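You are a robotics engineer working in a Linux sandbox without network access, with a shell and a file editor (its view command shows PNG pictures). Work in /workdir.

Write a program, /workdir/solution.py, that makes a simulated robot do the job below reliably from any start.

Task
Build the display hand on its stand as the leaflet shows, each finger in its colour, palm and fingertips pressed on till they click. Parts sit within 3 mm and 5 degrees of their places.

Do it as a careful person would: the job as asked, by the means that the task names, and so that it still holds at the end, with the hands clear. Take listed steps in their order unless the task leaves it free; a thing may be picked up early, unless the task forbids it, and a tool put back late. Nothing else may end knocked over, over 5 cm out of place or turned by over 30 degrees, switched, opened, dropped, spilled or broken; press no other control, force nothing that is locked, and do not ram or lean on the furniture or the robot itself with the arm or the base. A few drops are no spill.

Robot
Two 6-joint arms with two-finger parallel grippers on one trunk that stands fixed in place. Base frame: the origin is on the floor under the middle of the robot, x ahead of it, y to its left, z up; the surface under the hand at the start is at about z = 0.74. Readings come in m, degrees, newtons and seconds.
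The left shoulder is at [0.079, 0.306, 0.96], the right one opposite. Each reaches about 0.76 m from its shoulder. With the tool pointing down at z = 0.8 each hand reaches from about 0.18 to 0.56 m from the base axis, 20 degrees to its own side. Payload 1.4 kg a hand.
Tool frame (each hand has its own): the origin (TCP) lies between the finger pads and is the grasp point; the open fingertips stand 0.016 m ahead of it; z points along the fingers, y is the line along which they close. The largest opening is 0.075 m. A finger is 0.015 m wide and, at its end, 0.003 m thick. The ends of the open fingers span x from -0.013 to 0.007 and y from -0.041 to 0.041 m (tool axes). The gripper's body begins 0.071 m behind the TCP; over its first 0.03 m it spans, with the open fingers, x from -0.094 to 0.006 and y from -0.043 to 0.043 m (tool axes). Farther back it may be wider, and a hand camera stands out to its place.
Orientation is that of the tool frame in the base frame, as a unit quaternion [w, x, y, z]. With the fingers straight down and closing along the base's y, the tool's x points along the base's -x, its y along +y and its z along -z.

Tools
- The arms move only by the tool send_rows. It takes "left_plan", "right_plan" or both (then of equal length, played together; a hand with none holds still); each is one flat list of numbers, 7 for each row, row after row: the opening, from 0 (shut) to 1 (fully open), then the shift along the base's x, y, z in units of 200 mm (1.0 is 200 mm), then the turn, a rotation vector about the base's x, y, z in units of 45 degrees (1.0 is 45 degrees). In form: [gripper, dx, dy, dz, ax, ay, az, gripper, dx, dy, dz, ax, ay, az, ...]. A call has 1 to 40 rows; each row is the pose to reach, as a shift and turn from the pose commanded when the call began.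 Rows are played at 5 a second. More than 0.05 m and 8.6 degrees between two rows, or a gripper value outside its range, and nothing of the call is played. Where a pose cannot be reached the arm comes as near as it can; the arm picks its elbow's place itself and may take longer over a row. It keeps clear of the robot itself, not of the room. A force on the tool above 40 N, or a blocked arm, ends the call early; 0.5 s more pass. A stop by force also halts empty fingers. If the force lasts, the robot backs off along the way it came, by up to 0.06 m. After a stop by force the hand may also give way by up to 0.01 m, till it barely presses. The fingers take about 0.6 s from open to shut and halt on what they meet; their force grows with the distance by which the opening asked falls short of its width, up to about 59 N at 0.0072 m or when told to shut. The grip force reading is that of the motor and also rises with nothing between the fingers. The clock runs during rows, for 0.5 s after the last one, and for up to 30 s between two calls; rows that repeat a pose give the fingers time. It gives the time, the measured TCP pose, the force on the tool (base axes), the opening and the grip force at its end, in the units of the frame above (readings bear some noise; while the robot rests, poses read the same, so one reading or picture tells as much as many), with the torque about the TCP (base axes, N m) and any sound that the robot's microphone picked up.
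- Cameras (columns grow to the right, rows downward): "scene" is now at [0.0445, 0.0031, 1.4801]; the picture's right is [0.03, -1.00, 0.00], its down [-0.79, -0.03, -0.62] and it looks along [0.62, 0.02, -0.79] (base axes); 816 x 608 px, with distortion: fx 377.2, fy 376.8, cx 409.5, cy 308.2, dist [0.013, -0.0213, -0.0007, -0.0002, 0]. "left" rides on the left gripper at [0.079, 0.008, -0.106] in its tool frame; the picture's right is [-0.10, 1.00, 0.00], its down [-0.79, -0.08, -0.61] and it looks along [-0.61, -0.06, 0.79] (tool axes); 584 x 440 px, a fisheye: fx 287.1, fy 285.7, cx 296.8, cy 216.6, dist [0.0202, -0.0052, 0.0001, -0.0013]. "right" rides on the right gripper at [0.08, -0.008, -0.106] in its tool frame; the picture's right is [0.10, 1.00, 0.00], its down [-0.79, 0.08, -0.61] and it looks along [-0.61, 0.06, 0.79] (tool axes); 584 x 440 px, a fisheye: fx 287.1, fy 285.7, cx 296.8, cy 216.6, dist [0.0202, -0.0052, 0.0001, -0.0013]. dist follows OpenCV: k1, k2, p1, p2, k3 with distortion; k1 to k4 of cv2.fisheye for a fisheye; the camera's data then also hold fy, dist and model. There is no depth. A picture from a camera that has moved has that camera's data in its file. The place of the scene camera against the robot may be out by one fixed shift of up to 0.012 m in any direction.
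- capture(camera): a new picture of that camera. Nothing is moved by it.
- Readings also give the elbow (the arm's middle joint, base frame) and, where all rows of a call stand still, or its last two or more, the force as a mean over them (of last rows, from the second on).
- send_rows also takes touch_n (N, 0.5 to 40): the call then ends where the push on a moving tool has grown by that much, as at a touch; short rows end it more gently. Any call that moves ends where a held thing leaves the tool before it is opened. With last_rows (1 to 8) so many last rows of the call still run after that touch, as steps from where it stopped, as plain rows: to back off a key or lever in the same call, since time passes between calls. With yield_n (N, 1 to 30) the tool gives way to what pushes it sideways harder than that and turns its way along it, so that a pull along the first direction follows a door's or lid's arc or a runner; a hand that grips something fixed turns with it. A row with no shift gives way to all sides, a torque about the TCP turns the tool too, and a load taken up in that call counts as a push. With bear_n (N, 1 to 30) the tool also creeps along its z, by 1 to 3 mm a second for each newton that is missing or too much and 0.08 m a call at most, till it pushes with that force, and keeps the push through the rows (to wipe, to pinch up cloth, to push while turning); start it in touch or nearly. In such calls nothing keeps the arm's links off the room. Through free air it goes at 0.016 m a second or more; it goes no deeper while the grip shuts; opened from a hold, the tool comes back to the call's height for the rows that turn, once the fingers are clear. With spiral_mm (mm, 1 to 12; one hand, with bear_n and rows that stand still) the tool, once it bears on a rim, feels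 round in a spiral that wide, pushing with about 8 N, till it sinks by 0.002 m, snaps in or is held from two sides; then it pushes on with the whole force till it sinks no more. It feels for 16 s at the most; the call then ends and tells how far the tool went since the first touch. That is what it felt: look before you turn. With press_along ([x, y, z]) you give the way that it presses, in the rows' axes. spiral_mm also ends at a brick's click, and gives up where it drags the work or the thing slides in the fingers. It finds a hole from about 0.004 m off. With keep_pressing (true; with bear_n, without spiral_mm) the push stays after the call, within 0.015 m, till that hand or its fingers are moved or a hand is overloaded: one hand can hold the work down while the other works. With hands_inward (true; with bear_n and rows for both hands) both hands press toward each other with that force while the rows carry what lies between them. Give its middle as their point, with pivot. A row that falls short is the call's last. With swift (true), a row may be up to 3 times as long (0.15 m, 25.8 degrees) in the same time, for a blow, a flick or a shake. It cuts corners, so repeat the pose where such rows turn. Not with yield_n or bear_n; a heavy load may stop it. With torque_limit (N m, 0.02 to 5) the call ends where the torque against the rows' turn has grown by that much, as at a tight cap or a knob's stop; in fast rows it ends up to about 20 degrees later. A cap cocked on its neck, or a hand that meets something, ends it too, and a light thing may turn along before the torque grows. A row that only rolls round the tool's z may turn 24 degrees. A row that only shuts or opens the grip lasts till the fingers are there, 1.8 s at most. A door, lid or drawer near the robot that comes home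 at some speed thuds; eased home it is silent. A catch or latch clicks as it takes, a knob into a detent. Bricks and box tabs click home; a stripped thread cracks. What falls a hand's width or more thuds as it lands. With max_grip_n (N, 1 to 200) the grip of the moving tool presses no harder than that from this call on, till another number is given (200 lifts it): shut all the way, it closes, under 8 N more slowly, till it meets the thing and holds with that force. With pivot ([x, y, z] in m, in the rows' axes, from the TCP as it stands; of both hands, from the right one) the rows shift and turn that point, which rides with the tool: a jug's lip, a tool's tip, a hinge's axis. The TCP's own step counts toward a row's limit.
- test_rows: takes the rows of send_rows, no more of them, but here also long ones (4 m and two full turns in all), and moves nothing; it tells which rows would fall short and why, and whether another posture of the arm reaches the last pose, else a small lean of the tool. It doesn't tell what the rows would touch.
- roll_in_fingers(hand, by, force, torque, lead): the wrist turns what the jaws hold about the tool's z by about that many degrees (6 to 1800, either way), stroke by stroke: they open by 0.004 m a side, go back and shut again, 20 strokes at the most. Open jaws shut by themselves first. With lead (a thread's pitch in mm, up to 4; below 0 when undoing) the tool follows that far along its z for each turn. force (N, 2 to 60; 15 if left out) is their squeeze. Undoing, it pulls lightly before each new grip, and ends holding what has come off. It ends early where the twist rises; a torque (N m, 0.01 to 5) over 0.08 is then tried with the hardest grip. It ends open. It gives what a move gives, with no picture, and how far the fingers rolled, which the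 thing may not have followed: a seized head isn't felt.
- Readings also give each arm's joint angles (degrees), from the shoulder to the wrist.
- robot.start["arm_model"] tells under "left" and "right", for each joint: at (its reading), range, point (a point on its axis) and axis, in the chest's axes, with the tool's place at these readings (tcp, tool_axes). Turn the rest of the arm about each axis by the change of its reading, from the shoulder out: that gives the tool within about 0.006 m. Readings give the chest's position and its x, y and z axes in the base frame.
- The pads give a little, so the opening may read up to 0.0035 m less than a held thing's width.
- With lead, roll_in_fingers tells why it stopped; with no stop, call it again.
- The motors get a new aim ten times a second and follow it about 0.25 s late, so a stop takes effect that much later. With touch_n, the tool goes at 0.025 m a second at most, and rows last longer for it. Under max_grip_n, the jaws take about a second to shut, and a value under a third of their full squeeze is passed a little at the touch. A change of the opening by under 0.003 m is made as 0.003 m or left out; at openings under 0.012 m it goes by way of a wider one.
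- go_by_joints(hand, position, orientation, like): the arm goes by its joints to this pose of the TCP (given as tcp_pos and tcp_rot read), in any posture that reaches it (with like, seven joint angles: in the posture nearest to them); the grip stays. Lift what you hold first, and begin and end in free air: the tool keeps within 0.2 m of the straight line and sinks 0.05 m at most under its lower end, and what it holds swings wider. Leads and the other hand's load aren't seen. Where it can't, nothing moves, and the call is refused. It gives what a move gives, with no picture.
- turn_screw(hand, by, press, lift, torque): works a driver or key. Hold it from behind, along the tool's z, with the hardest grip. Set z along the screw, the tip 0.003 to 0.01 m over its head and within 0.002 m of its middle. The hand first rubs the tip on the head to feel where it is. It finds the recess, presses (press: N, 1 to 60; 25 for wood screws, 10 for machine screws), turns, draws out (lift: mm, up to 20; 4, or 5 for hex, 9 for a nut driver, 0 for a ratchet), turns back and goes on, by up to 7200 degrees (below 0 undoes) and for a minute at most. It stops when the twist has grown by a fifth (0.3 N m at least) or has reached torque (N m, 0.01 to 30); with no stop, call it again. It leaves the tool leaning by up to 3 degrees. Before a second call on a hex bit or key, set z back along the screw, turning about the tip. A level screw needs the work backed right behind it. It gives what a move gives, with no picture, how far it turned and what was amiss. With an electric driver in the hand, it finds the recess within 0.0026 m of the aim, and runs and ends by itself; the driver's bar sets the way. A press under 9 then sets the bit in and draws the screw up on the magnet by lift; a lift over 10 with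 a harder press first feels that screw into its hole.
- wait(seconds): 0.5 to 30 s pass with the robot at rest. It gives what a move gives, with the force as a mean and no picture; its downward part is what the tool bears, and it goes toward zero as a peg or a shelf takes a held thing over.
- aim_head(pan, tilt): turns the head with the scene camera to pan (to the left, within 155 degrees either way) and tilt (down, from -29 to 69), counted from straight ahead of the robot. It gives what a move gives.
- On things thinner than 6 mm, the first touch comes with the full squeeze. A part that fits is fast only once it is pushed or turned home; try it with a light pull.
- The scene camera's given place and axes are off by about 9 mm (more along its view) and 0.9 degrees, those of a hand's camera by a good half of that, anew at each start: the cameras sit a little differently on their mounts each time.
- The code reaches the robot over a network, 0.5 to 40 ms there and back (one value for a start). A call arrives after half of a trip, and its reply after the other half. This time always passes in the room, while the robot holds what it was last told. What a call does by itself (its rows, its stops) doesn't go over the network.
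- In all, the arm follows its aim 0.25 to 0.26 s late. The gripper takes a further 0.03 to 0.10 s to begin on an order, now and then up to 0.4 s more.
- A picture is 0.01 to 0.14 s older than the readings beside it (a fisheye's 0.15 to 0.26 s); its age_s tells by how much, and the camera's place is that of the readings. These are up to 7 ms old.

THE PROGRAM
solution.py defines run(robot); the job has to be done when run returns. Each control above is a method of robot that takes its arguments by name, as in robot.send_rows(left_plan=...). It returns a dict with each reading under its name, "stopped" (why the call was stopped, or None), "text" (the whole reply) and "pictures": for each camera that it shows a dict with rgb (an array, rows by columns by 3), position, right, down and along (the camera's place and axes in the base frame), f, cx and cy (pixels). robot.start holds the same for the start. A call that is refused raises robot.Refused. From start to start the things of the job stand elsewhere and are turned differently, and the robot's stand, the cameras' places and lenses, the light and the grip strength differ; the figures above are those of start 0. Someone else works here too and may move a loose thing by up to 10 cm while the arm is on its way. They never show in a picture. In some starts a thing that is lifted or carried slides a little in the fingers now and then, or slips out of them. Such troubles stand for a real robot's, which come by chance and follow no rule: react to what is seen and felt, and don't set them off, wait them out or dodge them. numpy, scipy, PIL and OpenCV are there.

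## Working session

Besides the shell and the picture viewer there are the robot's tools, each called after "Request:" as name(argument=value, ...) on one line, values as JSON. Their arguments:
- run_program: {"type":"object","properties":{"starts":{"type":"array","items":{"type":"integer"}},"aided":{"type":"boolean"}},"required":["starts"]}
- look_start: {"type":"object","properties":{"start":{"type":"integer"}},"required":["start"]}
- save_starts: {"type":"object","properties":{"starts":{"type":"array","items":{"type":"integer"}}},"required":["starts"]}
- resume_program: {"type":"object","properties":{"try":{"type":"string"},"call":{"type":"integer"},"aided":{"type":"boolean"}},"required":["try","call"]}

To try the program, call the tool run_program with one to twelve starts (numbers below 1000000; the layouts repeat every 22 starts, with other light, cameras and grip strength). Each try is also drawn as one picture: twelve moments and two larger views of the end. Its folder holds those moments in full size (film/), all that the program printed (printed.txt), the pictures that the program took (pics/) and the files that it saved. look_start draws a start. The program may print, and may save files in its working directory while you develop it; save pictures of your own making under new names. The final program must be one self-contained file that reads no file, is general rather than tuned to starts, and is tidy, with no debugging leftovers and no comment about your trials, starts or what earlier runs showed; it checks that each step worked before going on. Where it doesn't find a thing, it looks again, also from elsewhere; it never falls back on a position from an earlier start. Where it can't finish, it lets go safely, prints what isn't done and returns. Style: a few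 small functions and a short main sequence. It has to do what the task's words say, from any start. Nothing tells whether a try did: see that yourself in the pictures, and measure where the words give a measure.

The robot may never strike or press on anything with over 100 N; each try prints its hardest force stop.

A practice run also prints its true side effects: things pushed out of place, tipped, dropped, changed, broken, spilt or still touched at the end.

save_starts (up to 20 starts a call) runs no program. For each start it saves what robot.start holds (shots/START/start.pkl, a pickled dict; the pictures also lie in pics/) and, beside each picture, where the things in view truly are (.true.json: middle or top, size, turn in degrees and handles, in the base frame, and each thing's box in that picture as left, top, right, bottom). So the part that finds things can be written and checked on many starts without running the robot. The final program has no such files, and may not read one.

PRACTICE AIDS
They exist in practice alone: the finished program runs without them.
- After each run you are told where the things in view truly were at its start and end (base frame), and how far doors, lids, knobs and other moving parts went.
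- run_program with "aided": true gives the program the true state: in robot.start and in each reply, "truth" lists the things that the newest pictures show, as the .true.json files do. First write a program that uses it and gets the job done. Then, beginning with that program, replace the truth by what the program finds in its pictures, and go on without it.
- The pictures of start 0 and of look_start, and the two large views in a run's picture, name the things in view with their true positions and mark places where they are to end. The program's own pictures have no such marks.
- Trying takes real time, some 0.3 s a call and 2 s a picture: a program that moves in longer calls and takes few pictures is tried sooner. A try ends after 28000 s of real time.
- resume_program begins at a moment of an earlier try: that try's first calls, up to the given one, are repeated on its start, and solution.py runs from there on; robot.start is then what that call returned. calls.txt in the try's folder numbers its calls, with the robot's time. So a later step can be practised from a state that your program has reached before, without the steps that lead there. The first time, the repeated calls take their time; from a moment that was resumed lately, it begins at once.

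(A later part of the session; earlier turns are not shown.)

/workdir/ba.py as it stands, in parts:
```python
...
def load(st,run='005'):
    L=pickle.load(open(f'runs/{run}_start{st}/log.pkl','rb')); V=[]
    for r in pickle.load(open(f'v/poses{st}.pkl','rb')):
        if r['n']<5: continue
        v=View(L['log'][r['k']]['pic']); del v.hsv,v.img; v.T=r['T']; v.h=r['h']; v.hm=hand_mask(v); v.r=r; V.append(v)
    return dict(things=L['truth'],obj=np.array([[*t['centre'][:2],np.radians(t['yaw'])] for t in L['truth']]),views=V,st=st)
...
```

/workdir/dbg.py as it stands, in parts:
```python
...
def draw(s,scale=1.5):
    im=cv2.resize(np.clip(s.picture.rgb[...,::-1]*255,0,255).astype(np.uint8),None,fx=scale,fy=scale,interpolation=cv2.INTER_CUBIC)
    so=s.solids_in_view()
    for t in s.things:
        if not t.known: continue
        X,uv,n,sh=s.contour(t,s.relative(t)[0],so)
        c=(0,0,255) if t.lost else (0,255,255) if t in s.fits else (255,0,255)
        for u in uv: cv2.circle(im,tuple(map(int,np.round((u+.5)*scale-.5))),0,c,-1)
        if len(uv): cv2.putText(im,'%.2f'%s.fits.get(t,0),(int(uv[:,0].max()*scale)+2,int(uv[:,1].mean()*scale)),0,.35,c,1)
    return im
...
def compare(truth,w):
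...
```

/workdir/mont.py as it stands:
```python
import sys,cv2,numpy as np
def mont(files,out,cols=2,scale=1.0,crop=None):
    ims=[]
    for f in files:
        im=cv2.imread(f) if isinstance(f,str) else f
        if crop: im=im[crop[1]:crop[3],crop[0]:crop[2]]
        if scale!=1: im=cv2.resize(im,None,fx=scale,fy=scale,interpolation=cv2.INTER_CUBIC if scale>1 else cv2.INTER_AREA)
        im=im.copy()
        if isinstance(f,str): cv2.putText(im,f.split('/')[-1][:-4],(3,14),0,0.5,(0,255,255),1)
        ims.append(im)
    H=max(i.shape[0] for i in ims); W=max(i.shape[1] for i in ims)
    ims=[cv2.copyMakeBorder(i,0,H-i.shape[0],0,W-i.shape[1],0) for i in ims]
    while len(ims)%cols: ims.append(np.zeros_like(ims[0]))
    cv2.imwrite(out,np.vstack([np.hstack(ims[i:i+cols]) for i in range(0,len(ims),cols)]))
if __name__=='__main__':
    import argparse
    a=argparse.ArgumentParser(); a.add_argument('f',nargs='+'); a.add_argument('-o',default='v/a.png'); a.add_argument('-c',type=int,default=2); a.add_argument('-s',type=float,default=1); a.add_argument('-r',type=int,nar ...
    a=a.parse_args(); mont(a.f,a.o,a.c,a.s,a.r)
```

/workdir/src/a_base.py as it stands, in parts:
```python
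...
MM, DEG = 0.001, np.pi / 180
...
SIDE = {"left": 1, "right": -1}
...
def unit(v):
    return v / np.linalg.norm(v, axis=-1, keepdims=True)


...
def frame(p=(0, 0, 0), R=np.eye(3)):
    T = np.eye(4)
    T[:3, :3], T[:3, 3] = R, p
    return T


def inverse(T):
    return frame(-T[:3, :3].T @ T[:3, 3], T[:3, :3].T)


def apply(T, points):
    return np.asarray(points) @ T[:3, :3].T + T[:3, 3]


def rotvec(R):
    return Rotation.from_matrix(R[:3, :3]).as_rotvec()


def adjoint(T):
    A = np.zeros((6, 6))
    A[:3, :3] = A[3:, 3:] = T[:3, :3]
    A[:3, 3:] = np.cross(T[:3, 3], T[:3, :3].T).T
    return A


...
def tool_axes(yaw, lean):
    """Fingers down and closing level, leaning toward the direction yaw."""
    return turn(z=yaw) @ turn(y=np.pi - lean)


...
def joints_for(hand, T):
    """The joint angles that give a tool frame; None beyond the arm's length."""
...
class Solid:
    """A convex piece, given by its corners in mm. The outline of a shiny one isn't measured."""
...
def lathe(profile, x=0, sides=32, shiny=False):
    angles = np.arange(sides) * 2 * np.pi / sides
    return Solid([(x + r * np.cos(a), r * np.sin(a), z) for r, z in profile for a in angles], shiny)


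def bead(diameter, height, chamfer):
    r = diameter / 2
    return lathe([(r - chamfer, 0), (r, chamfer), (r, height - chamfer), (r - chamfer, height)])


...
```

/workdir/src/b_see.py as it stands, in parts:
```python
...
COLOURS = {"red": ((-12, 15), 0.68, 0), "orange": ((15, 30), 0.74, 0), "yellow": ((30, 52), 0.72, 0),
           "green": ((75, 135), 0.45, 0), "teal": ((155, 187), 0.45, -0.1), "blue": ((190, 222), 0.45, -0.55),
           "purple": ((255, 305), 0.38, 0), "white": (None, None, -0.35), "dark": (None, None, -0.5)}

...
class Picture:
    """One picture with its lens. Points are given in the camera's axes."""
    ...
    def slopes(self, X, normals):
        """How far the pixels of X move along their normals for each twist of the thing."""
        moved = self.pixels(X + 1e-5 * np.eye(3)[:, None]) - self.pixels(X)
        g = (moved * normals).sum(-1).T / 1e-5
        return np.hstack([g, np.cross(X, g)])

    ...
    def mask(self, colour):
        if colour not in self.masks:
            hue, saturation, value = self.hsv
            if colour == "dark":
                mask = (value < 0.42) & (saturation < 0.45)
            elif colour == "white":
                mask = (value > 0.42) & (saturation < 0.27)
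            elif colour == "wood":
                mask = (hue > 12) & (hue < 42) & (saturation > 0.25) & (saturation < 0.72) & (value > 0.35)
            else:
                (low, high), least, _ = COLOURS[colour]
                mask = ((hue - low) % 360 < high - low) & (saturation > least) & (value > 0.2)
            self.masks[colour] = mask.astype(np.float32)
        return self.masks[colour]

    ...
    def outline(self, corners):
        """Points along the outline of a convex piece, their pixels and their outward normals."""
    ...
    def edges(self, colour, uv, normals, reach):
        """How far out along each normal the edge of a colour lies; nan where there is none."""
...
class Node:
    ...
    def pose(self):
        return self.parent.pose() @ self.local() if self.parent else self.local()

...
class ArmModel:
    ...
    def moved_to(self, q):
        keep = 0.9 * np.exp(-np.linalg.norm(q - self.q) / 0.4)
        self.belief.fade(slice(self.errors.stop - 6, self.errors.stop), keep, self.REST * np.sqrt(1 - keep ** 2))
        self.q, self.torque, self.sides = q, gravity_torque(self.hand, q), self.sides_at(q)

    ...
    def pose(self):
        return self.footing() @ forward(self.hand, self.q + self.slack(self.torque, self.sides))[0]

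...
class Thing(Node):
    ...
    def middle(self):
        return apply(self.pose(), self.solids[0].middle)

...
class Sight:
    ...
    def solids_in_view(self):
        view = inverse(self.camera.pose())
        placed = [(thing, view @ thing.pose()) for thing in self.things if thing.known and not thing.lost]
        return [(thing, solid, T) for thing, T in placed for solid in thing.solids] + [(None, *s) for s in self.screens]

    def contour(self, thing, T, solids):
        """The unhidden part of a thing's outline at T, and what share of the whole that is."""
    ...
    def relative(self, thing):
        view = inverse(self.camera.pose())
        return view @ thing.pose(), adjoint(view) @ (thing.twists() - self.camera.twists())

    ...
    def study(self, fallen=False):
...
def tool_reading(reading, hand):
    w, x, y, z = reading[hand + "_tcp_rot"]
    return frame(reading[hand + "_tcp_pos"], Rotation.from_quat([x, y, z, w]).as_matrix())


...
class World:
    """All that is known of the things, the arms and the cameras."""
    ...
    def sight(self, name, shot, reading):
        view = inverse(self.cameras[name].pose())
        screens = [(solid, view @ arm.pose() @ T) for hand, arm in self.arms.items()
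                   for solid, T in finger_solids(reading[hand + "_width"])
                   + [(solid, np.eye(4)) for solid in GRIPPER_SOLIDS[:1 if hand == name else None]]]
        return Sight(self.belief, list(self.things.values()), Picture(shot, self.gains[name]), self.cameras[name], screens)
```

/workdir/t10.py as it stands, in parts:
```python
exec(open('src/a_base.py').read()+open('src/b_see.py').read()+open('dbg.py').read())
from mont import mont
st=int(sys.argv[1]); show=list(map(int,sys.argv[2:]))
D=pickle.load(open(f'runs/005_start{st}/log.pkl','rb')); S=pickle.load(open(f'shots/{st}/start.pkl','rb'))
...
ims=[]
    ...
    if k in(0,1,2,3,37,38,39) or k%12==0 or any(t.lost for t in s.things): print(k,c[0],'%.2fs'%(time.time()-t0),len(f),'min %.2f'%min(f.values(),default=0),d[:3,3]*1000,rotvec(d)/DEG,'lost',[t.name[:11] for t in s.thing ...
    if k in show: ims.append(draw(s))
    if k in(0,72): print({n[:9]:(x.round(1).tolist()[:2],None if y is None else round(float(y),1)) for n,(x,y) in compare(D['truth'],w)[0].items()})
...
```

```bash
cd /workdir; python3 - <<'E'
s=open('src/b_see.py').read()
s=s.replace("""        if colour == "dark":
            contrast = -outer
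        else:
            contrast = inner - outer * (outer @ inner / ((outer ** 2).sum(1) + 0.002))[:, None]
""","""        contrast = unit(inner + 1e-9) * (colour != "dark") - outer / np.sqrt((outer ** 2).sum(1, keepdims=True) + 0.01)
""")
s=s.replace('(0.45, -0.1)','').replace('0.45, -0.1)','0.45, 0)').replace('0.45, -0.55)','0.45, -0.3)')
open('src/b_see.py','w').write(s)
s=open('t10.py').read()
s=s.replace("    if k in show:","""    so=s.solids_in_view()
    for t in f:
        X,uv,n,sh=s.contour(t,s.relative(t)[0],so)
        if len(uv)>5: o=s.picture.edges(t.colour,uv,n,2); ST.setdefault((t.name.split()[0] if t.colour!='dark' and 0 else t.name if 'tip' not in t.name else 'tip'),[]).append((f[t],np.nanmean(np.clip(o,-1,1)),np.nanmedian(abs(o-np.nanmedian(o)))*1.48))
    if k in show:""").replace("ims=[]","ims=[];ST={}").replace("if ims:","for n,v in ST.items(): v=np.array(v); print(n[:12],len(v),'fit %.2f p10 %.2f bias %.2f+-%.2f sd %.2f'%(np.median(v[:,0]),np.percentile(v[:,0],10),np.nanmedian(v[:,1]),np.nanstd(v[:,1]),np.nanmedian(v[:,2])))\nif ims:")
open('t10.py','w').write(s)
E
export OMP_NUM_THREADS=1; python3 t10.py 0 2>&1| cut -c1-700 | head -60
```

```text
init 0.18824291229248047 [array([-4.6 ,  3.01,  0.92,  0.07, -0.11, -0.31]), array([ 3.05, -1.73, -0.59,  0.05,  0.28, -0.18])]
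0 s 1.60s 17 min 0.25 [0. 0. 0.] [0. 0. 0.] lost ['wrist ring']
{'stand': ([-11.9, 1.5], 0.0), 'cuff': ([0.7, 0.2], None), 'long oran': ([1.1, 0.0], None), 'long red ': ([0.7, 0.2], None), 'short red': ([1.2, 0.6], None), 'long yell': ([1.4, 0.4], None), 'short yel': ([0.4, -1.5], None), 'long gree': ([1.1, -0.5], None), 'short gre': ([0.7, 0.7], None), 'long purp': ([0.7, 1.1], None), 'short pur': ([0.9, 0.1], None), 'palm': ([1.5, -0.6], 0.2), 'fingertip': ([0.5, -0.3], -1.3)}
1 l 0.11s 6 min 0.93 [-7.79 -4.52 -0.05] [ 1.67 -0.43 -4.19] lost ['wrist ring']
2 l 0.10s 6 min 0.62 [-2.32 -6.59  3.42] [0.8  0.25 1.07] lost ['wrist ring']
3 l 0.08s 3 min 0.85 [ 1.43 -0.67 -4.57] [ 0.22 -0.23  0.3 ] lost ['wrist ring']
12 l 0.06s 2 min 0.81 [0.57 1.34 1.  ] [-0.54  0.33 -0.27] lost ['wrist ring']
24 l 0.12s 6 min 0.91 [ 0.88 -0.52 -0.05] [0.16 0.18 0.05] lost []
36 l 0.09s 6 min 0.87 [-0.11  0.26  0.04] [-0.09 -0.07  0.05] lost []
37 r 0.73s 9 min 0.72 [ 1.77 -6.11 -0.28] [-3.   -3.63  0.94] lost []
38 r 0.12s 8 min 0.73 [-0.15 -0.51 -0.1 ] [-0.05 -0.06  0.06] lost []
39 r 0.06s 2 min 0.77 [-3.2  -1.14 -0.78] [ 0.08 -0.47 -0.17] lost []
43 r 0.14s 7 min 0.69 [1.42 0.46 0.95] [-0.11  0.32  0.08] lost ['fingertip 3']
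48 r 0.12s 8 min 0.66 [ 0.35 -0.39 -0.48] [ 0.07  0.08 -0.04] lost []
56 r 0.44s 12 min 0.64 [-1.19  0.39 -0.75] [-0.01 -0.21 -0.19] lost ['stand']
57 r 0.67s 13 min 0.58 [ 1.01 -0.39  0.37] [ 0.17  0.13 -0.12] lost ['stand']
58 r 0.64s 13 min 0.64 [ 0.16 -0.23  0.03] [ 0.11 -0.   -0.01] lost ['stand']
59 r 0.32s 4 min 0.82 [-0.42 -0.44 -0.11] [ 0.09 -0.07 -0.09] lost ['stand', 'short purpl']
60 r 0.52s 7 min 0.69 [-0.06 -0.55 -0.27] [ 0.11  0.   -0.14] lost ['short purpl']
61 r 0.12s 7 min 0.55 [ 0.38  0.   -0.01] [-0.07  0.12  0.03] lost ['short purpl']
62 r 0.11s 7 min 0.52 [ 0.15 -0.19  0.08] [0.03 0.05 0.01] lost ['short purpl']
66 r 0.15s 7 min 0.72 [0.58 0.18 0.46] [-0.    0.18 -0.15] lost ['short yello']
68 r 0.68s 9 min 0.59 [ 1.01  0.36 -0.33] [-0.08  0.1   0.14] lost ['stand']
71 r 0.45s 11 min 0.58 [ 0.77  0.12 -0.13] [0.02 0.05 0.04] lost ['stand']
72 r 0.59s 13 min 0.52 [ 0.61  0.36 -0.4 ] [-0.11  0.1  -0.  ] lost ['stand']
{'stand': ([1.8, 3.1], 0.2), 'cuff': ([-0.6, -0.3], None), 'wrist rin': ([-0.4, -0.1], None), 'long oran': ([-0.0, -0.7], None), 'long red ': ([-0.7, -0.5], None), 'short red': ([-0.1, -0.2], None), 'long yell': ([0.1, -0.4], None), 'short yel': ([-0.9, 0.4], None), 'long gree': ([-0.1, -0.3], None), 'short gre': ([-0.4, -0.1], None), 'long purp': ([-0.1, -0.2], None), 'short pur': ([-0.4, 0.9], None), 'palm': ([-0.0, -0.0], -0.3), 'fingertip': ([3.0, -2.1], 165.7)}
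left [  7.54   4.82  -1.45  -0.43 -18.24] 
 [[-0.54  0.68 -0.84  0.2   1.65 -3.1 ]
 [ 0.   -0.    0.01  0.04 -0.64 -0.06]
 [ 0.1   0.   -0.   -0.    0.21  0.08]
 [-0.    0.    0.    0.   -0.    0.  ]]
right [ -8.61  -3.15  -1.61  -4.91 -11.8 ] 
 [[-1.99  0.08  0.19 -1.78 -3.41 -1.  ]
 [ 0.   -0.03 -0.05 -0.02 -0.06 -0.02]
 [ 0.12  0.    0.   -0.01  0.09  0.03]
 [ 0.05 -0.04 -0.    0.01 -0.11  0.05]]
long green s 32 fit 0.95 p10 0.84 bias -0.05+-0.04 sd 0.13
long purple  24 fit 0.81 p10 0.61 bias -0.10+-0.04 sd 0.11
short purple 29 fit 0.96 p10 0.87 bias -0.02+-0.05 sd 0.09
long red seg 23 fit 0.93 p10 0.87 bias -0.09+-0.03 sd 0.12
short red se 24 fit 0.94 p10 0.92 bias -0.03+-0.05 sd 0.13
short green  17 fit 0.94 p10 0.90 bias -0.06+-0.05 sd 0.11
long orange  24 fit 0.95 p10 0.86 bias -0.01+-0.04 sd 0.12
tip 109 fit 0.90 p10 0.68 bias 0.03+-0.06 sd 0.17
cuff 31 fit 0.88 p10 0.69 bias -0.13+-0.08 sd 0.17
stand 22 fit 0.65 p10 0.52 bias -0.08+-0.14 sd 0.15
long yellow  27 fit 0.91 p10 0.74 bias 0.01+-0.04 sd 0.14
short yellow 27 fit 0.89 p10 0.81 bias 0.08+-0.06 sd 0.18
palm 24 fit 0.81 p10 0.72 bias 0.05+-0.09 sd 0.22
wrist ring 30 fit 0.72 p10 0.62 bias 0.29+-0.06 sd 0.13
```

```bash
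cd /workdir; cat >> dbg.py <<'E'
def zoom(s,t,scale=4,T=None,pad=14):
    X,uv,n,sh=s.contour(t,s.relative(t)[0] if T is None else T,s.solids_in_view()); o=s.picture.edges(t.colour,uv,n,2)
    a=np.maximum(uv.min(0)-pad,0).astype(int); b=(uv.max(0)+pad).astype(int)
    im=cv2.resize(np.clip(s.picture.rgb[a[1]:b[1],a[0]:b[0],::-1]**.7*255,0,255).astype(np.uint8),None,fx=scale,fy=scale,interpolation=cv2.INTER_CUBIC)
    P=lambda u:tuple(map(int,np.round((u-a+.5)*scale-.5)))
    for u,m,e in zip(uv,n,o):
        if np.isnan(e): cv2.circle(im,P(u),1,(0,0,255),-1)
        else: cv2.line(im,P(u),P(u+m*e*5),(0,255,0)); cv2.circle(im,P(u),0,(255,255,255),-1)
    return im
E
python3 - <<'E'
s=open('t10.py').read()
s=s.replace("if k in show: ims.append(draw(s))","if k in show: ims.append(zoom(s,w.things[NAME],SC))").replace("show=list(map(int,sys.argv[2:]))","NAME=sys.argv[2]; SC=float(sys.argv[3]); show=list(map(int,sys.argv[4:]))")
open('t10.py','w').write(s)
E
OMP_NUM_THREADS=1 python3 t10.py 0 stand 3 0 55 56 70 >/dev/null 2>&1
```

```text
(no output)
```

View /workdir/v/a.png

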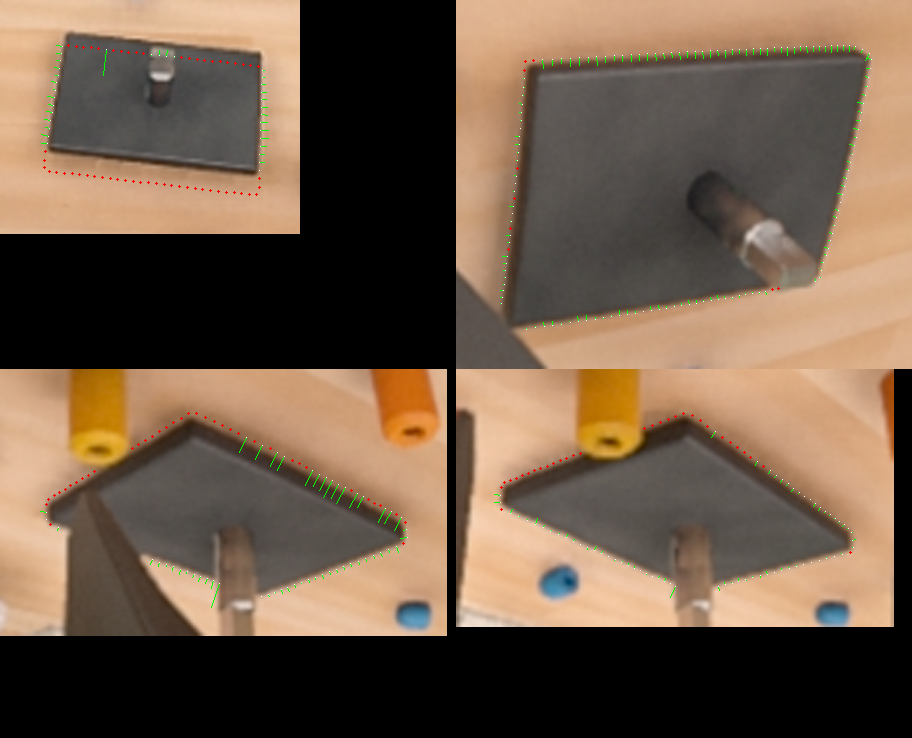

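```bash
cd /workdir; python3 - <<'E'
s=open('src/b_see.py').read()
s=s.replace("mask = (value < 0.42) & (saturation < 0.45)","mask = (value < 0.45) & (saturation * value < 0.16)")
s=s.replace('"dark": (None, None, -0.5)','"dark": (None, None, -0.4)')
open('src/b_see.py','w').write(s)
E
export OMP_NUM_THREADS=1; for s in 0 13 19; do python3 t10.py $s "fingertip 3" 6 2>&1| cut -c1-700 | grep -v "^ \[" | grep -v -E "^(long|short)" | head -60; done
```

```text
init 0.16893434524536133 [array([-4.61,  3.06,  0.91,  0.06, -0.09, -0.28]), array([ 3.  , -1.83, -0.53,  0.03,  0.3 , -0.22])]
0 s 1.53s 17 min 0.78 [0. 0. 0.] [0. 0. 0.] lost ['wrist ring']
{'stand': ([0.7, 0.4], -0.0), 'cuff': ([-0.3, 0.5], None), 'long oran': ([-0.0, 0.4], None), 'long red ': ([0.0, 0.1], None), 'short red': ([0.3, 0.7], None), 'long yell': ([0.3, 0.7], None), 'short yel': ([-0.3, -1.6], None), 'long gree': ([0.1, -0.3], None), 'short gre': ([-0.4, 0.9], None), 'long purp': ([-0.5, 1.5], None), 'short pur': ([0.0, 0.1], None), 'palm': ([1.0, -0.7], 0.2), 'fingertip': ([-0.3, -0.2], -1.4)}
1 l 0.10s 6 min 0.93 [-7.02 -4.84  0.17] [ 1.66 -0.56 -4.27] lost ['wrist ring']
2 l 0.09s 6 min 0.60 [-2.38 -6.55  3.37] [0.8  0.25 1.07] lost ['wrist ring']
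3 l 0.07s 3 min 0.84 [ 1.42 -0.77 -4.66] [ 0.24 -0.23  0.29] lost ['wrist ring']
12 l 0.06s 2 min 0.80 [0.56 1.34 0.95] [-0.53  0.32 -0.27] lost ['wrist ring']
24 l 0.09s 7 min 0.67 [ 0.98 -0.43 -0.15] [0.12 0.17 0.04] lost []
36 l 0.09s 7 min 0.54 [-0.09  0.28 -0.01] [-0.11 -0.07  0.04] lost []
37 r 0.13s 9 min 0.68 [ 2.46 -7.08 -2.18] [-2.83 -3.54  1.06] lost []
38 r 0.27s 9 min 0.75 [-0.34 -0.59 -0.26] [-0.04  0.03  0.07] lost []
39 r 0.05s 2 min 0.75 [-3.18 -0.89  0.12] [-0.05 -0.55 -0.25] lost []
43 r 0.13s 7 min 0.76 [0.66 0.42 1.09] [-0.09  0.27  0.08] lost ['fingertip 3']
48 r 0.11s 8 min 0.74 [ 0.48 -0.35 -0.46] [ 0.07  0.08 -0.02] lost []
57 r 0.56s 13 min 0.69 [ 1.42 -0.06  0.27] [ 0.17  0.17 -0.16] lost ['stand']
58 r 0.50s 13 min 0.71 [ 0.19 -0.29  0.05] [ 0.14  0.01 -0.04] lost ['stand']
59 r 0.24s 4 min 0.82 [-0.26 -0.22  0.02] [ 0.04 -0.04 -0.08] lost ['stand', 'short purpl']
60 r 0.41s 7 min 0.71 [ 0.04 -0.46 -0.32] [ 0.11  0.03 -0.13] lost ['short purpl']
61 r 0.11s 8 min 0.55 [ 0.48 -0.07 -0.03] [-0.05  0.12  0.05] lost ['short purpl']
62 r 0.10s 7 min 0.60 [ 0.16 -0.19  0.06] [ 0.03  0.05 -0.  ] lost ['short purpl']
66 r 0.10s 8 min 0.50 [0.51 0.24 0.56] [ 0.    0.16 -0.14] lost ['short yello']
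68 r 0.55s 9 min 0.61 [ 1.06  0.32 -0.29] [-0.07  0.08  0.13] lost ['stand']
72 r 0.15s 14 min 0.52 [ 0.73  0.51 -0.17] [-0.11  0.09  0.01] lost []
{'stand': ([2.1, -0.1], 0.1), 'cuff': ([-0.8, 0.0], None), 'wrist rin': ([-0.4, -0.1], None), 'long oran': ([-0.1, -0.5], None), 'long red ': ([-0.6, -0.4], None), 'short red': ([-0.0, -0.1], None), 'long yell': ([0.0, -0.3], None), 'short yel': ([-1.0, 0.7], None), 'long gree': ([-0.2, 0.1], None), 'short gre': ([-0.4, -0.2], None), 'long purp': ([-0.3, -0.1], None), 'short pur': ([-0.5, 1.3], None), 'palm': ([0.2, 0.3], -0.3), 'fingertip': ([3.1, -1.8], 165.8)}
left [  7.34   4.57  -1.11   0.9  -18.25] 
right [-10.07  -3.2   -1.69  -4.8  -13.4 ] 
tip 112 fit 0.91 p10 0.81 bias 0.04+-0.06 sd 0.16
stand 31 fit 0.69 p10 0.54 bias -0.26+-0.17 sd 0.25
cuff 31 fit 0.86 p10 0.71 bias -0.10+-0.06 sd 0.20
palm 23 fit 0.78 p10 0.70 bias 0.12+-0.08 sd 0.24
wrist ring 30 fit 0.83 p10 0.75 bias 0.22+-0.06 sd 0.13
init 0.16862750053405762 [array([ 2.96,  2.49,  5.11, -0.13,  0.1 , -0.18]), array([-0.32,  1.42, -1.15, -0.22, -0.16, -0.21])]
0 s 1.57s 18 min 0.67 [0. 0. 0.] [0. 0. 0.] lost []
{'stand': ([0.8, 0.3], 0.5), 'cuff': ([0.3, -0.9], None), 'wrist rin': ([-0.4, -0.1], None), 'long oran': ([0.0, -1.1], None), 'long red ': ([0.7, -1.4], None), 'short red': ([0.1, -0.6], None), 'long yell': ([-0.5, 2.7], None), 'short yel': ([0.5, -0.7], None), 'long gree': ([-0.3, -0.2], None), 'short gre': ([0.2, 2.1], None), 'long purp': ([-0.1, 0.2], None), 'short pur': ([0.3, -0.3], None), 'palm': ([-1.9, 1.3], 0.1), 'fingertip': ([0.2, -1.4], -1.6)}
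1 l 0.15s 12 min 0.64 [ 7.7  21.63 -4.31] [-0.17  0.26 -0.43] lost []
2 l 0.14s 12 min 0.76 [ 0.13  0.35 -0.3 ] [0.06 0.01 0.04] lost []
3 l 0.12s 9 min 0.48 [ 1.27  5.66 -2.83] [-0.8  -1.   -0.07] lost []
12 l 0.11s 9 min 0.87 [ 0.28 -0.08  0.32] [-0.07  0.12  0.09] lost []
24 l 0.10s 7 min 0.55 [ 0.08  0.82 -0.36] [-0.18  0.03 -0.07] lost []
36 l 0.15s 8 min 0.61 [-0.02 -1.16  0.45] [ 0.14 -0.06  0.05] lost []
37 r 0.21s 6 min 0.68 [-4.85  6.73 -4.35] [ 0.73  0.76 -1.89] lost []
38 r 0.14s 7 min 0.67 [-0.49  0.4  -0.37] [0.06 0.24 0.  ] lost []
39 r 0.20s 9 min 0.62 [-0.97 -0.84  1.57] [0.17 0.51 0.11] lost []
44 r 0.22s 6 min 0.50 [-0.7   0.97 -3.01] [ 0.28 -0.   -0.01] lost ['fingertip 4']
48 r 0.09s 6 min 0.66 [-0.74  1.16  0.54] [-0.07 -0.11 -0.27] lost []
60 r 0.09s 6 min 0.75 [ 0.69 -0.97 -0.57] [ 0.24  0.1  -0.07] lost ['short purpl']
61 r 0.10s 7 min 0.60 [0.3  0.12 0.12] [-0.    0.11 -0.05] lost ['short purpl']
62 r 0.10s 7 min 0.61 [-0.03 -0.12 -0.08] [0.05 0.02 0.01] lost ['short purpl']
63 r 0.11s 5 min 0.64 [ 1.05 -0.02  0.1 ] [0.04 0.29 0.1 ] lost ['short purpl']
71 r 0.40s 6 min 0.67 [ 0.18 -0.15  0.36] [-0.02 -0.01 -0.03] lost ['palm', 'long purple']
72 r 0.51s 7 min 0.68 [ 0.42 -0.49  0.32] [0.07 0.08 0.13] lost ['palm', 'long purple']
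{'stand': ([-0.1, 0.2], 0.4), 'cuff': ([-0.0, 0.6], None), 'wrist rin': ([0.5, -0.4], None), 'long oran': ([0.4, 0.1], None), 'long red ': ([-0.8, -0.1], None), 'short red': ([0.3, -0.1], None), 'long yell': ([-0.4, -0.9], None), 'short yel': ([-0.4, 0.7], None), 'long gree': ([-0.2, 1.0], None), 'short gre': ([0.3, -0.8], None), 'long purp': ([0.6, 0.2], None), 'short pur': ([-0.3, 1.0], None), 'palm': ([0.4, -0.8], -0.4), 'fingertip': ([-0.8, 0.3], 0.9)}
left [-16.82   7.49  -3.1    3.25 -22.86] 
right [ -7.95   5.3   -3.45   4.81 -21.08] 
cuff 50 fit 0.84 p10 0.62 bias -0.07+-0.09 sd 0.19
tip 163 fit 0.90 p10 0.76 bias 0.03+-0.09 sd 0.17
palm 25 fit 0.68 p10 0.60 bias 0.11+-0.09 sd 0.23
wrist ring 49 fit 0.77 p10 0.68 bias 0.27+-0.05 sd 0.15
stand 54 fit 0.64 p10 0.53 bias -0.30+-0.16 sd 0.34
init 0.15523028373718262 [array([ 5.43,  6.2 , -7.68,  0.16, -0.25,  0.3 ]), array([-0.26,  2.94,  9.51, -0.18, -0.38,  0.22])]
0 s 1.48s 18 min 0.83 [0. 0. 0.] [0. 0. 0.] lost []
{'stand': ([1.3, -0.0], 0.5), 'cuff': ([1.1, 0.6], None), 'wrist rin': ([1.1, 4.7], None), 'long oran': ([-1.6, 0.1], None), 'long red ': ([1.4, 1.8], None), 'short red': ([-1.3, -1.0], None), 'long yell': ([1.5, 5.2], None), 'short yel': ([0.7, -1.6], None), 'long gree': ([0.3, -2.7], None), 'short gre': ([-0.9, 2.1], None), 'long purp': ([-0.4, 1.8], None), 'short pur': ([1.3, -4.4], None), 'palm': ([-1.5, 1.4], -0.6), 'fingertip': ([-1.3, -2.7], -0.3)}
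1 l 0.15s 11 min 0.64 [ 4.18  5.23 -2.23] [1.06 0.52 1.29] lost []
2 l 0.13s 11 min 0.76 [ 0.16  0.9  -1.  ] [-0.06 -0.05 -0.09] lost []
3 l 0.11s 8 min 0.54 [ 0.17 -0.45 -1.17] [-0.19  0.04  0.48] lost []
12 l 0.07s 5 min 0.87 [ 0.5  -0.64  0.13] [ 0.11  0.09 -0.1 ] lost []
15 l 0.20s 8 min 0.51 [-0.25 -0.71 -0.46] [ 0.07 -0.11  0.01] lost ['fingertip 3']
24 l 0.14s 11 min 0.57 [ 0.02  0.16 -0.35] [-0.05 -0.03 -0.02] lost []
36 l 0.11s 9 min 0.59 [ 0.51  0.37 -0.23] [-0.03  0.05  0.08] lost []
37 r 0.42s 11 min 0.55 [ 9.77  4.21 -1.13] [-1.65  1.84  0.35] lost ['stand']
38 r 0.52s 11 min 0.58 [-0.28 -0.08 -0.  ] [ 0.   -0.01 -0.06] lost []
39 r 0.42s 9 min 0.68 [-0.63 -1.93 -0.  ] [ 0.91  0.57 -0.28] lost ['stand']
40 r 0.25s 7 min 0.62 [-0.53  2.35  4.14] [-0.    0.   -0.13] lost ['stand']
41 r 0.13s 9 min 0.69 [-1.07 -0.51 -0.41] [ 0.15 -0.39 -0.04] lost ['stand']
42 r 0.12s 9 min 0.75 [ 0.22  0.04 -0.1 ] [-0.01  0.03 -0.02] lost ['stand']
43 r 0.34s 10 min 0.66 [0.02 0.96 0.16] [-0.02 -0.02 -0.11] lost ['stand']
48 r 0.13s 10 min 0.51 [-0.11 -0.28 -0.22] [-0.01 -0.04  0.03] lost []
55 r 0.13s 6 min 0.47 [ 1.03 -0.08 -0.07] [0.07 0.17 0.32] lost ['long orange']
60 r 0.11s 5 min 0.73 [ 0.67 -0.62  0.45] [0.09 0.19 0.07] lost []
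67 r 0.17s 7 min 0.66 [-0.06 -0.3  -0.3 ] [ 0.04 -0.07 -0.01] lost ['fingertip 1']
72 r 0.15s 9 min 0.57 [ 0.33  0.41 -0.5 ] [-0.02 -0.01 -0.08] lost []
{'stand': ([1.0, 0.9], 0.5), 'cuff': ([-0.8, -0.2], None), 'wrist rin': ([-0.1, 0.1], None), 'long oran': ([-0.3, -0.9], None), 'long red ': ([-0.1, -0.6], None), 'short red': ([-0.1, 0.3], None), 'long yell': ([-0.6, -0.5], None), 'short yel': ([-0.4, 0.1], None), 'long gree': ([-0.5, 0.6], None), 'short gre': ([-0.9, -0.8], None), 'long purp': ([-0.0, -0.6], None), 'short pur': ([-0.8, 0.7], None), 'palm': ([0.5, -0.3], -0.2), 'fingertip': ([-0.0, 0.7], 0.0)}
left [ -6.58   3.27  -1.92   0.77 -15.31] 
right [  5.53   3.48  -2.58   3.14 -25.61] 
tip 159 fit 0.91 p10 0.80 bias -0.00+-0.08 sd 0.16
cuff 48 fit 0.78 p10 0.59 bias -0.14+-0.11 sd 0.21
palm 39 fit 0.72 p10 0.65 bias 0.07+-0.14 sd 0.23
wrist ring 31 fit 0.85 p10 0.82 bias 0.20+-0.06 sd 0.13
stand 52 fit 0.64 p10 0.54 bias -0.34+-0.15 sd 0.34
```

```bash
cd /workdir; cat > t12.py <<'E'
exec(open('src/a_base.py').read()+open('src/b_see.py').read()+open('dbg.py').read())
from mont import mont
best={}
for st in (0,13,19):
    D=pickle.load(open(f'runs/005_start{st}/log.pkl','rb')); S=pickle.load(open(f'shots/{st}/start.pkl','rb')); w=World(S)
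    for k,e in enumerate(D['log']):
        r=e.get('read',D['log'][1]['read']); c=e['cam']
        for h in SIDE: w.arms[h].moved_to(joints_for(h,tool_reading(r,h) if k else frame([.15,.55*SIDE[h],.98],tool_axes(60*SIDE[h]*DEG,10*DEG))))
        s=w.sight(c,e['pic'],r); f=s.study()
        for n in ('stand','palm','cuff'):
            t=w.things[n]
            if t in f and t in s.expected:
                d=np.linalg.norm(t.middle()-s.camera.pose()[:3,3]); best.setdefault(n,[]).append((d,zoom(s,t,d*(12 if n!='cuff' else 24))))
ims=[]
for n,v in best.items(): v.sort(key=lambda x:x[0]); ims+=[x[1] for x in v[:6:2]]; print([round(x[0],2) for x in v[:6:2]])
mont(ims,'v/a.png',3)
E
OMP_NUM_THREADS=1 python3 t12.py
```

```text
[np.float64(0.22), np.float64(0.23), np.float64(0.25)]
[np.float64(0.26), np.float64(0.3), np.float64(0.31)]
[np.float64(0.29), np.float64(0.31), np.float64(0.34)]
```

View /workdir/v/a.png

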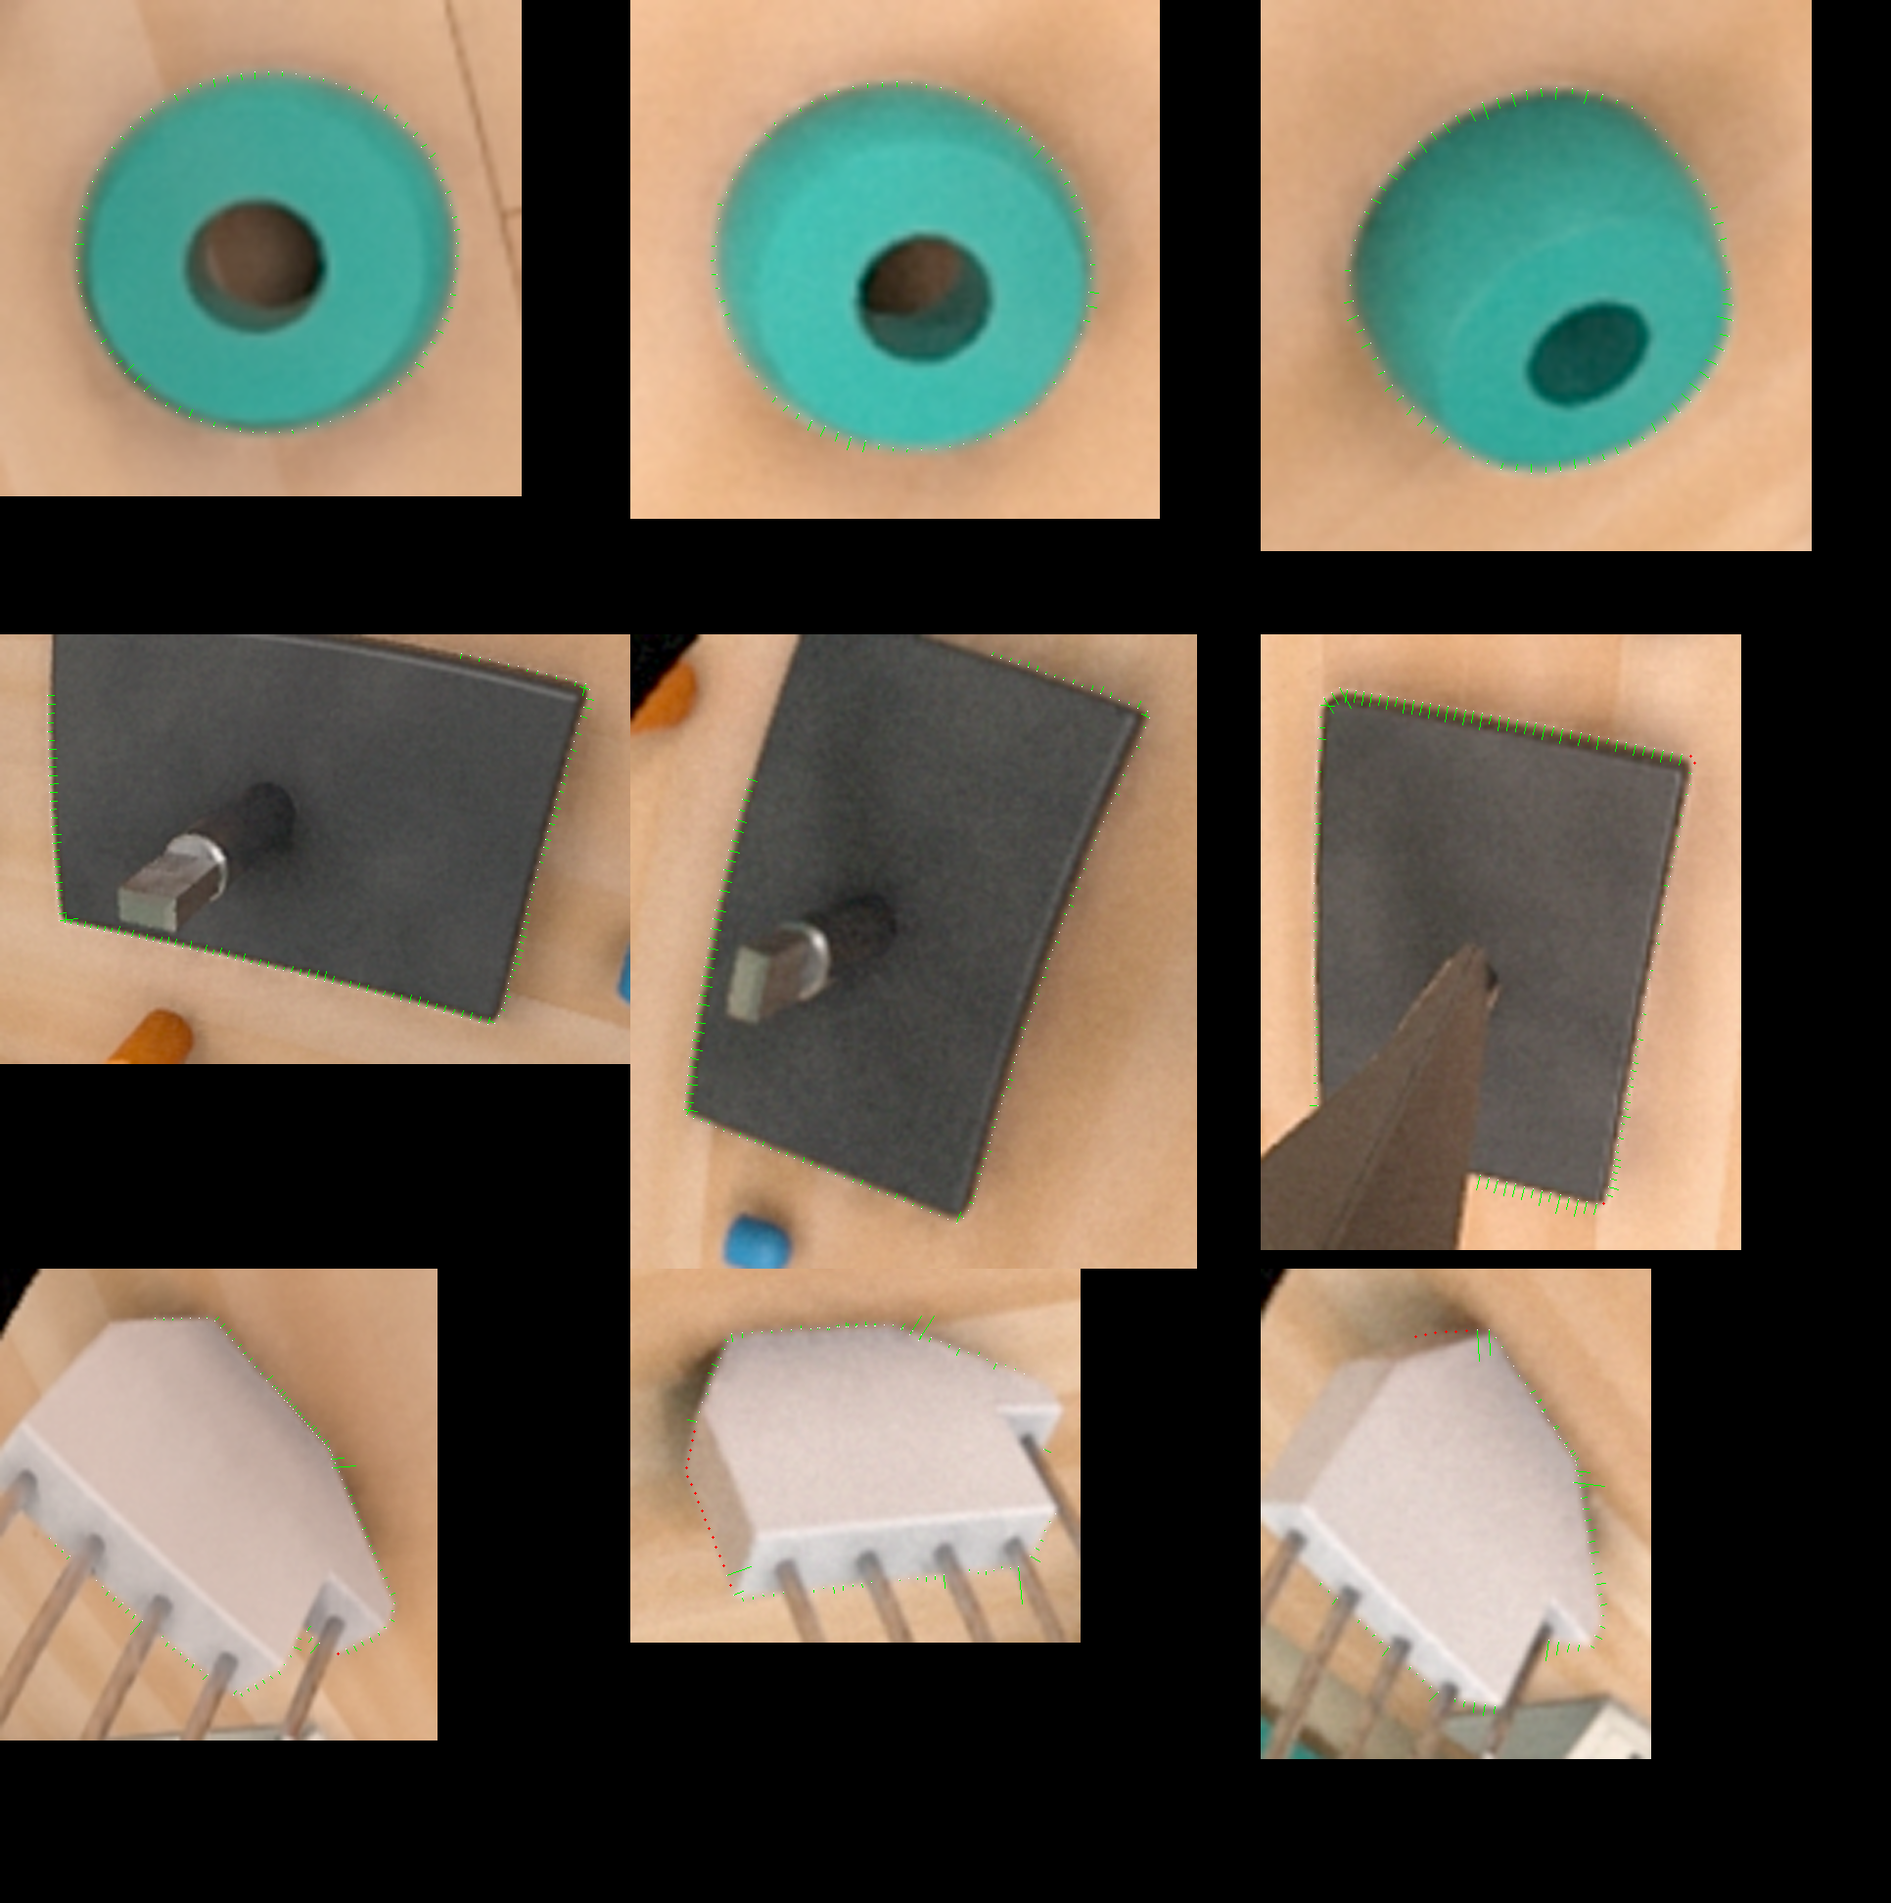

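```bash
cd /workdir; cat > shapefit.py <<'E'
from scipy.spatial import cKDTree
def plate(a,b,h,c,c2): return Solid([(sx*(a-i),sy*(b-j),z) for sx in(1,-1) for sy in(1,-1) for z,i,j in((0,c2,c2),(c2,c2,0),(c2,0,c2),(h-c,c,0),(h-c,0,c),(h,c,c))])
def palm(bl,br,r,rz,top,l,sh,tl,tz,th,c):
    def sl(o):
        o=np.array(o,float); n=unit(np.roll(o,-1,0)-o)[:,::-1]*(1,-1); m=np.roll(n,1,0); inner=o-c*(n+m)/(1+(n*m).sum(1))[:,None]
        return Solid([(x,s*y,z) for s in(1,-1) for P,y in((o,th/2-c),(inner,th/2)) for x,z in P])
    return [sl([(bl,0),(br,0),(r,rz),(r,top),(l,top),(l,rz)]),sl([(bl,0),(0,0),(0,sh),(tl,sh),(tl,tz)])]
PARAM={'stand':(lambda p,t:[plate(*p)],[75,50,12,1.5,1.5],[.15,.15,.3,2,2]),
 'cuff':(lambda p,t:[lathe([(p[0],0),(p[1],p[2]),(p[3],p[4]),(p[5],p[6]),(p[7],p[8])])],[26,27,3,26.8,10,25,18,22.6,24],[2,.3,1,1,1,1,1,2,.3]),
 'ring':(lambda p,t:[lathe([(p[0]-p[1],0),(p[0],p[2]),(p[0],p[3]-p[2]),(p[0]-p[1],p[3])])],[19,2.8,2.8,14],[.25,2,2,.3]),
 'long':(lambda p,t:[bead(p[0],t.height/MM+p[2],p[1])],[20.7,2,0],[.4,1,.2]),
 'short':(lambda p,t:[bead(p[0],t.height/MM+p[2],p[1])],[19,2,0],[.4,1,.2]),
 'fingertip':(lambda p,t:[lathe([(p[0]-p[1],0),(p[0],p[1]),(p[0],p[2]),(p[3],16),(p[4],19),(p[5],p[6])])],[9,.5,12,8,5.8,3,21],[.25,1,2,1,1,1,.3]),
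 'palm':(lambda p,t:palm(*p),[-27.4,27.4,47.5,26.6,69,-46.1,35,-71.2,26,24.3,.7],[1,1,.3,2,1,1,1,1,2,1,1])}
OBS={}
def collect(s,far=.4):
    so=s.solids_in_view()
    for t,f in s.fits.items():
        T,J=s.relative(t)
        if f<.5 or np.linalg.norm(T[:3,3])>far or not s.picture.fisheye: continue
        X,uv,n,sh=s.contour(t,T,so)
        if len(uv)<20: continue
        o=s.picture.edges(t.colour,uv,n,2)+COLOURS[t.colour][2]; ok=np.isfinite(o)
        k=t.name.replace('wrist ','').split()[0]; L=Picture.__new__(Picture); L.__dict__.update({a:getattr(s.picture,a) for a in('fisheye','k','focal','centre','size')})
        c=adjoint(frame(apply(T,t.solids[0].middle))); C=4*J@s.belief.P@J.T+c@np.diag([.0003**2]*3+[.003**2]*3)@c.T
        OBS.setdefault(k,[]).append((L,t,T,(uv+n*o[:,None])[ok],n[ok],s.picture.slopes(X[ok],n[ok]),C))
def dist(pic,solids,T,m,n):
    best=None
    for s in solids:
        P=apply(T,s.corners); X,uv,nn=pic.outline(P)
        if not len(uv): continue
        d,i=cKDTree(np.c_[uv,nn*6]).query(np.c_[m,n*6]); e=((m-uv[i])*nn[i]).sum(1)
        best=(d,e) if best is None else (np.minimum(d,best[0]),np.where(d<best[0],e,best[1]))
    return best[1]
def fit(k):
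    f,p0,sg=PARAM[k]; p=np.array(p0,float); cols=sorted({o[1].colour for o in OBS[k]}); N=len(p); bias=np.zeros(len(cols)); obs=OBS[k][::max(1,len(OBS[k])//200)]
    for it in range(3):
        H=np.diag(np.r_[1/np.square(sg),np.full(len(cols),1/.4**2)]); b=H@np.r_[p0-p,-bias]; R=[]; cache={}
        for pic,t,T,m,n,A,C in obs:
            if t.name not in cache: cache[t.name]=[f(p+d*.15,t) for d in np.vstack([np.zeros(N),np.eye(N)])]
            E=np.array([dist(pic,s,T,m,n) for s in cache[t.name]]); e=E[0]-bias[cols.index(t.colour)]; J=np.c_[np.clip(-(E[1:]-E[0]).T/.15,-5,5),np.tile(np.array(cols)==t.colour,(len(e),1))]
            B=np.c_[A,n,np.ones(len(e))]; Q=np.zeros((9,9)); Q[:6,:6]=np.linalg.inv(C); Q[6:,6:]=np.eye(3)/.12**2; r=e
            for _ in range(3): w=1/(1+(r/.6)**2)**2/.5**2; G=np.linalg.inv(B.T@(B*w[:,None])+Q); r=e-B@G@B.T@(w*e)
            W=np.diag(w)-(B*w[:,None])@G@(B*w[:,None]).T; H+=J.T@W@J; b+=J.T@W@e; R.append(r)
        x=np.linalg.solve(H,b); p+=x[:N]; bias+=x[N:]
    print(k,len(obs),'res %.2f'%(1.48*np.median(abs(np.concatenate(R)))),p.round(2).tolist(),'+-',np.sqrt(np.diag(np.linalg.inv(H)))[:N],dict(zip(cols,bias.round(2).tolist())))
E
cat > t12.py <<'E'
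exec(open('src/a_base.py').read()+open('src/b_see.py').read()+open('dbg.py').read()+open('shapefit.py').read())
for st in (0,13,19):
    D=pickle.load(open(f'runs/005_start{st}/log.pkl','rb')); S=pickle.load(open(f'shots/{st}/start.pkl','rb')); w=World(S); inn=[]
    for k,e in enumerate(D['log']):
        r=e.get('read',D['log'][1]['read']); c=e['cam']
        for h in SIDE: w.arms[h].moved_to(joints_for(h,tool_reading(r,h) if k else frame([.15,.55*SIDE[h],.98],tool_axes(60*SIDE[h]*DEG,10*DEG))))
        pre=w.arms[c].pose() if k else None; s=w.sight(c,e['pic'],r); f=s.study()
        if k and (k-1)%36>6: collect(s); d=inverse(pre)@w.arms[c].pose(); inn.append(np.r_[d[:3,3]/MM,rotvec(d)/DEG])
        if any(t.lost for t in s.things): print(st,k,[t.name for t in s.things if t.lost],end=';')
    print('innov',np.sqrt((np.array(inn)**2).mean(0)),'map',np.sqrt(np.mean([x**2 for x,y in compare(D['truth'],w)[0].values()],0)))
for k in PARAM: fit(k)
E
python3 - <<'E'
s=open('src/b_see.py').read()
s=s.replace("mask = (value > 0.42) & (saturation < 0.27)","mask = (value > 0.42) & (saturation < 0.3)")
open('src/b_see.py','w').write(s)
E
OMP_NUM_THREADS=1 python3 t12.py
```

```text
0 43 ['fingertip 3'];0 57 ['stand'];0 58 ['stand'];0 59 ['stand', 'short purple segment'];0 60 ['short purple segment'];0 61 ['short purple segment'];0 62 ['short purple segment'];0 66 ['short yellow segment'];0 68 ['stand'];innov [0.69 0.5  0.44 0.15 0.16 0.13] map [1.04 0.65 0.25]
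13 44 ['fingertip 4'];13 60 ['short purple segment'];13 61 ['short purple segment'];13 62 ['short purple segment'];13 63 ['short purple segment'];13 71 ['palm', 'long purple segment'];13 72 ['palm', 'long purple segment'];innov [0.54 0.58 0.48 0.09 0.09 0.1 ] map [0.47 0.62 0.35]
19 15 ['fingertip 3'];19 37 ['stand'];19 39 ['stand'];19 40 ['stand'];19 41 ['stand'];19 42 ['stand'];19 43 ['stand'];19 55 ['long orange segment'];19 67 ['fingertip 1'];innov [0.42 0.43 0.25 0.08 0.09 0.09] map [1.25 0.57 0.26]
stand 54 res 0.11 [75.05, 49.98, 12.11, 1.46, 2.11] +- [0.06 0.06 0.1  0.08 0.08] {'dark': -0.02}
cuff 70 res 0.11 [26.8, 27.1, 2.39, 27.07, 10.46, 25.02, 17.75, 22.86, 23.39] +- [0.05 0.04 0.11 0.04 0.12 0.06 0.15 0.06 0.08] {'teal': -0.2}
ring 48 res 0.11 [19.04, 2.82, 2.96, 13.95] +- [0.07 0.1  0.08 0.12] {'dark': -0.15}
long 215 res 0.10 [20.82, 2.04, -0.03] +- [0.05 0.04 0.05] {'green': -0.04, 'orange': 0.0, 'purple': -0.08, 'red': -0.06, 'yellow': -0.01}
short 160 res 0.10 [19.08, 2.03, -0.07] +- [0.06 0.04 0.07] {'green': -0.04, 'purple': -0.0, 'red': 0.03, 'yellow': 0.1}
fingertip 181 res 0.11 [8.86, 0.43, 12.35, 8.0, 6.04, 3.08, 20.92] +- [0.02 0.04 0.11 0.03 0.03 0.07 0.05] {'blue': -0.22}
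palm 14 res 0.17 [-26.96, 27.48, 47.45, 26.77, 69.1, -45.94, 34.83, -71.03, 25.69, 24.46, 0.39] +- [0.26 0.22 0.17 0.25 0.19 0.2  0.22 0.21 0.11 0.09 0.16] {'white': -0.1}
```

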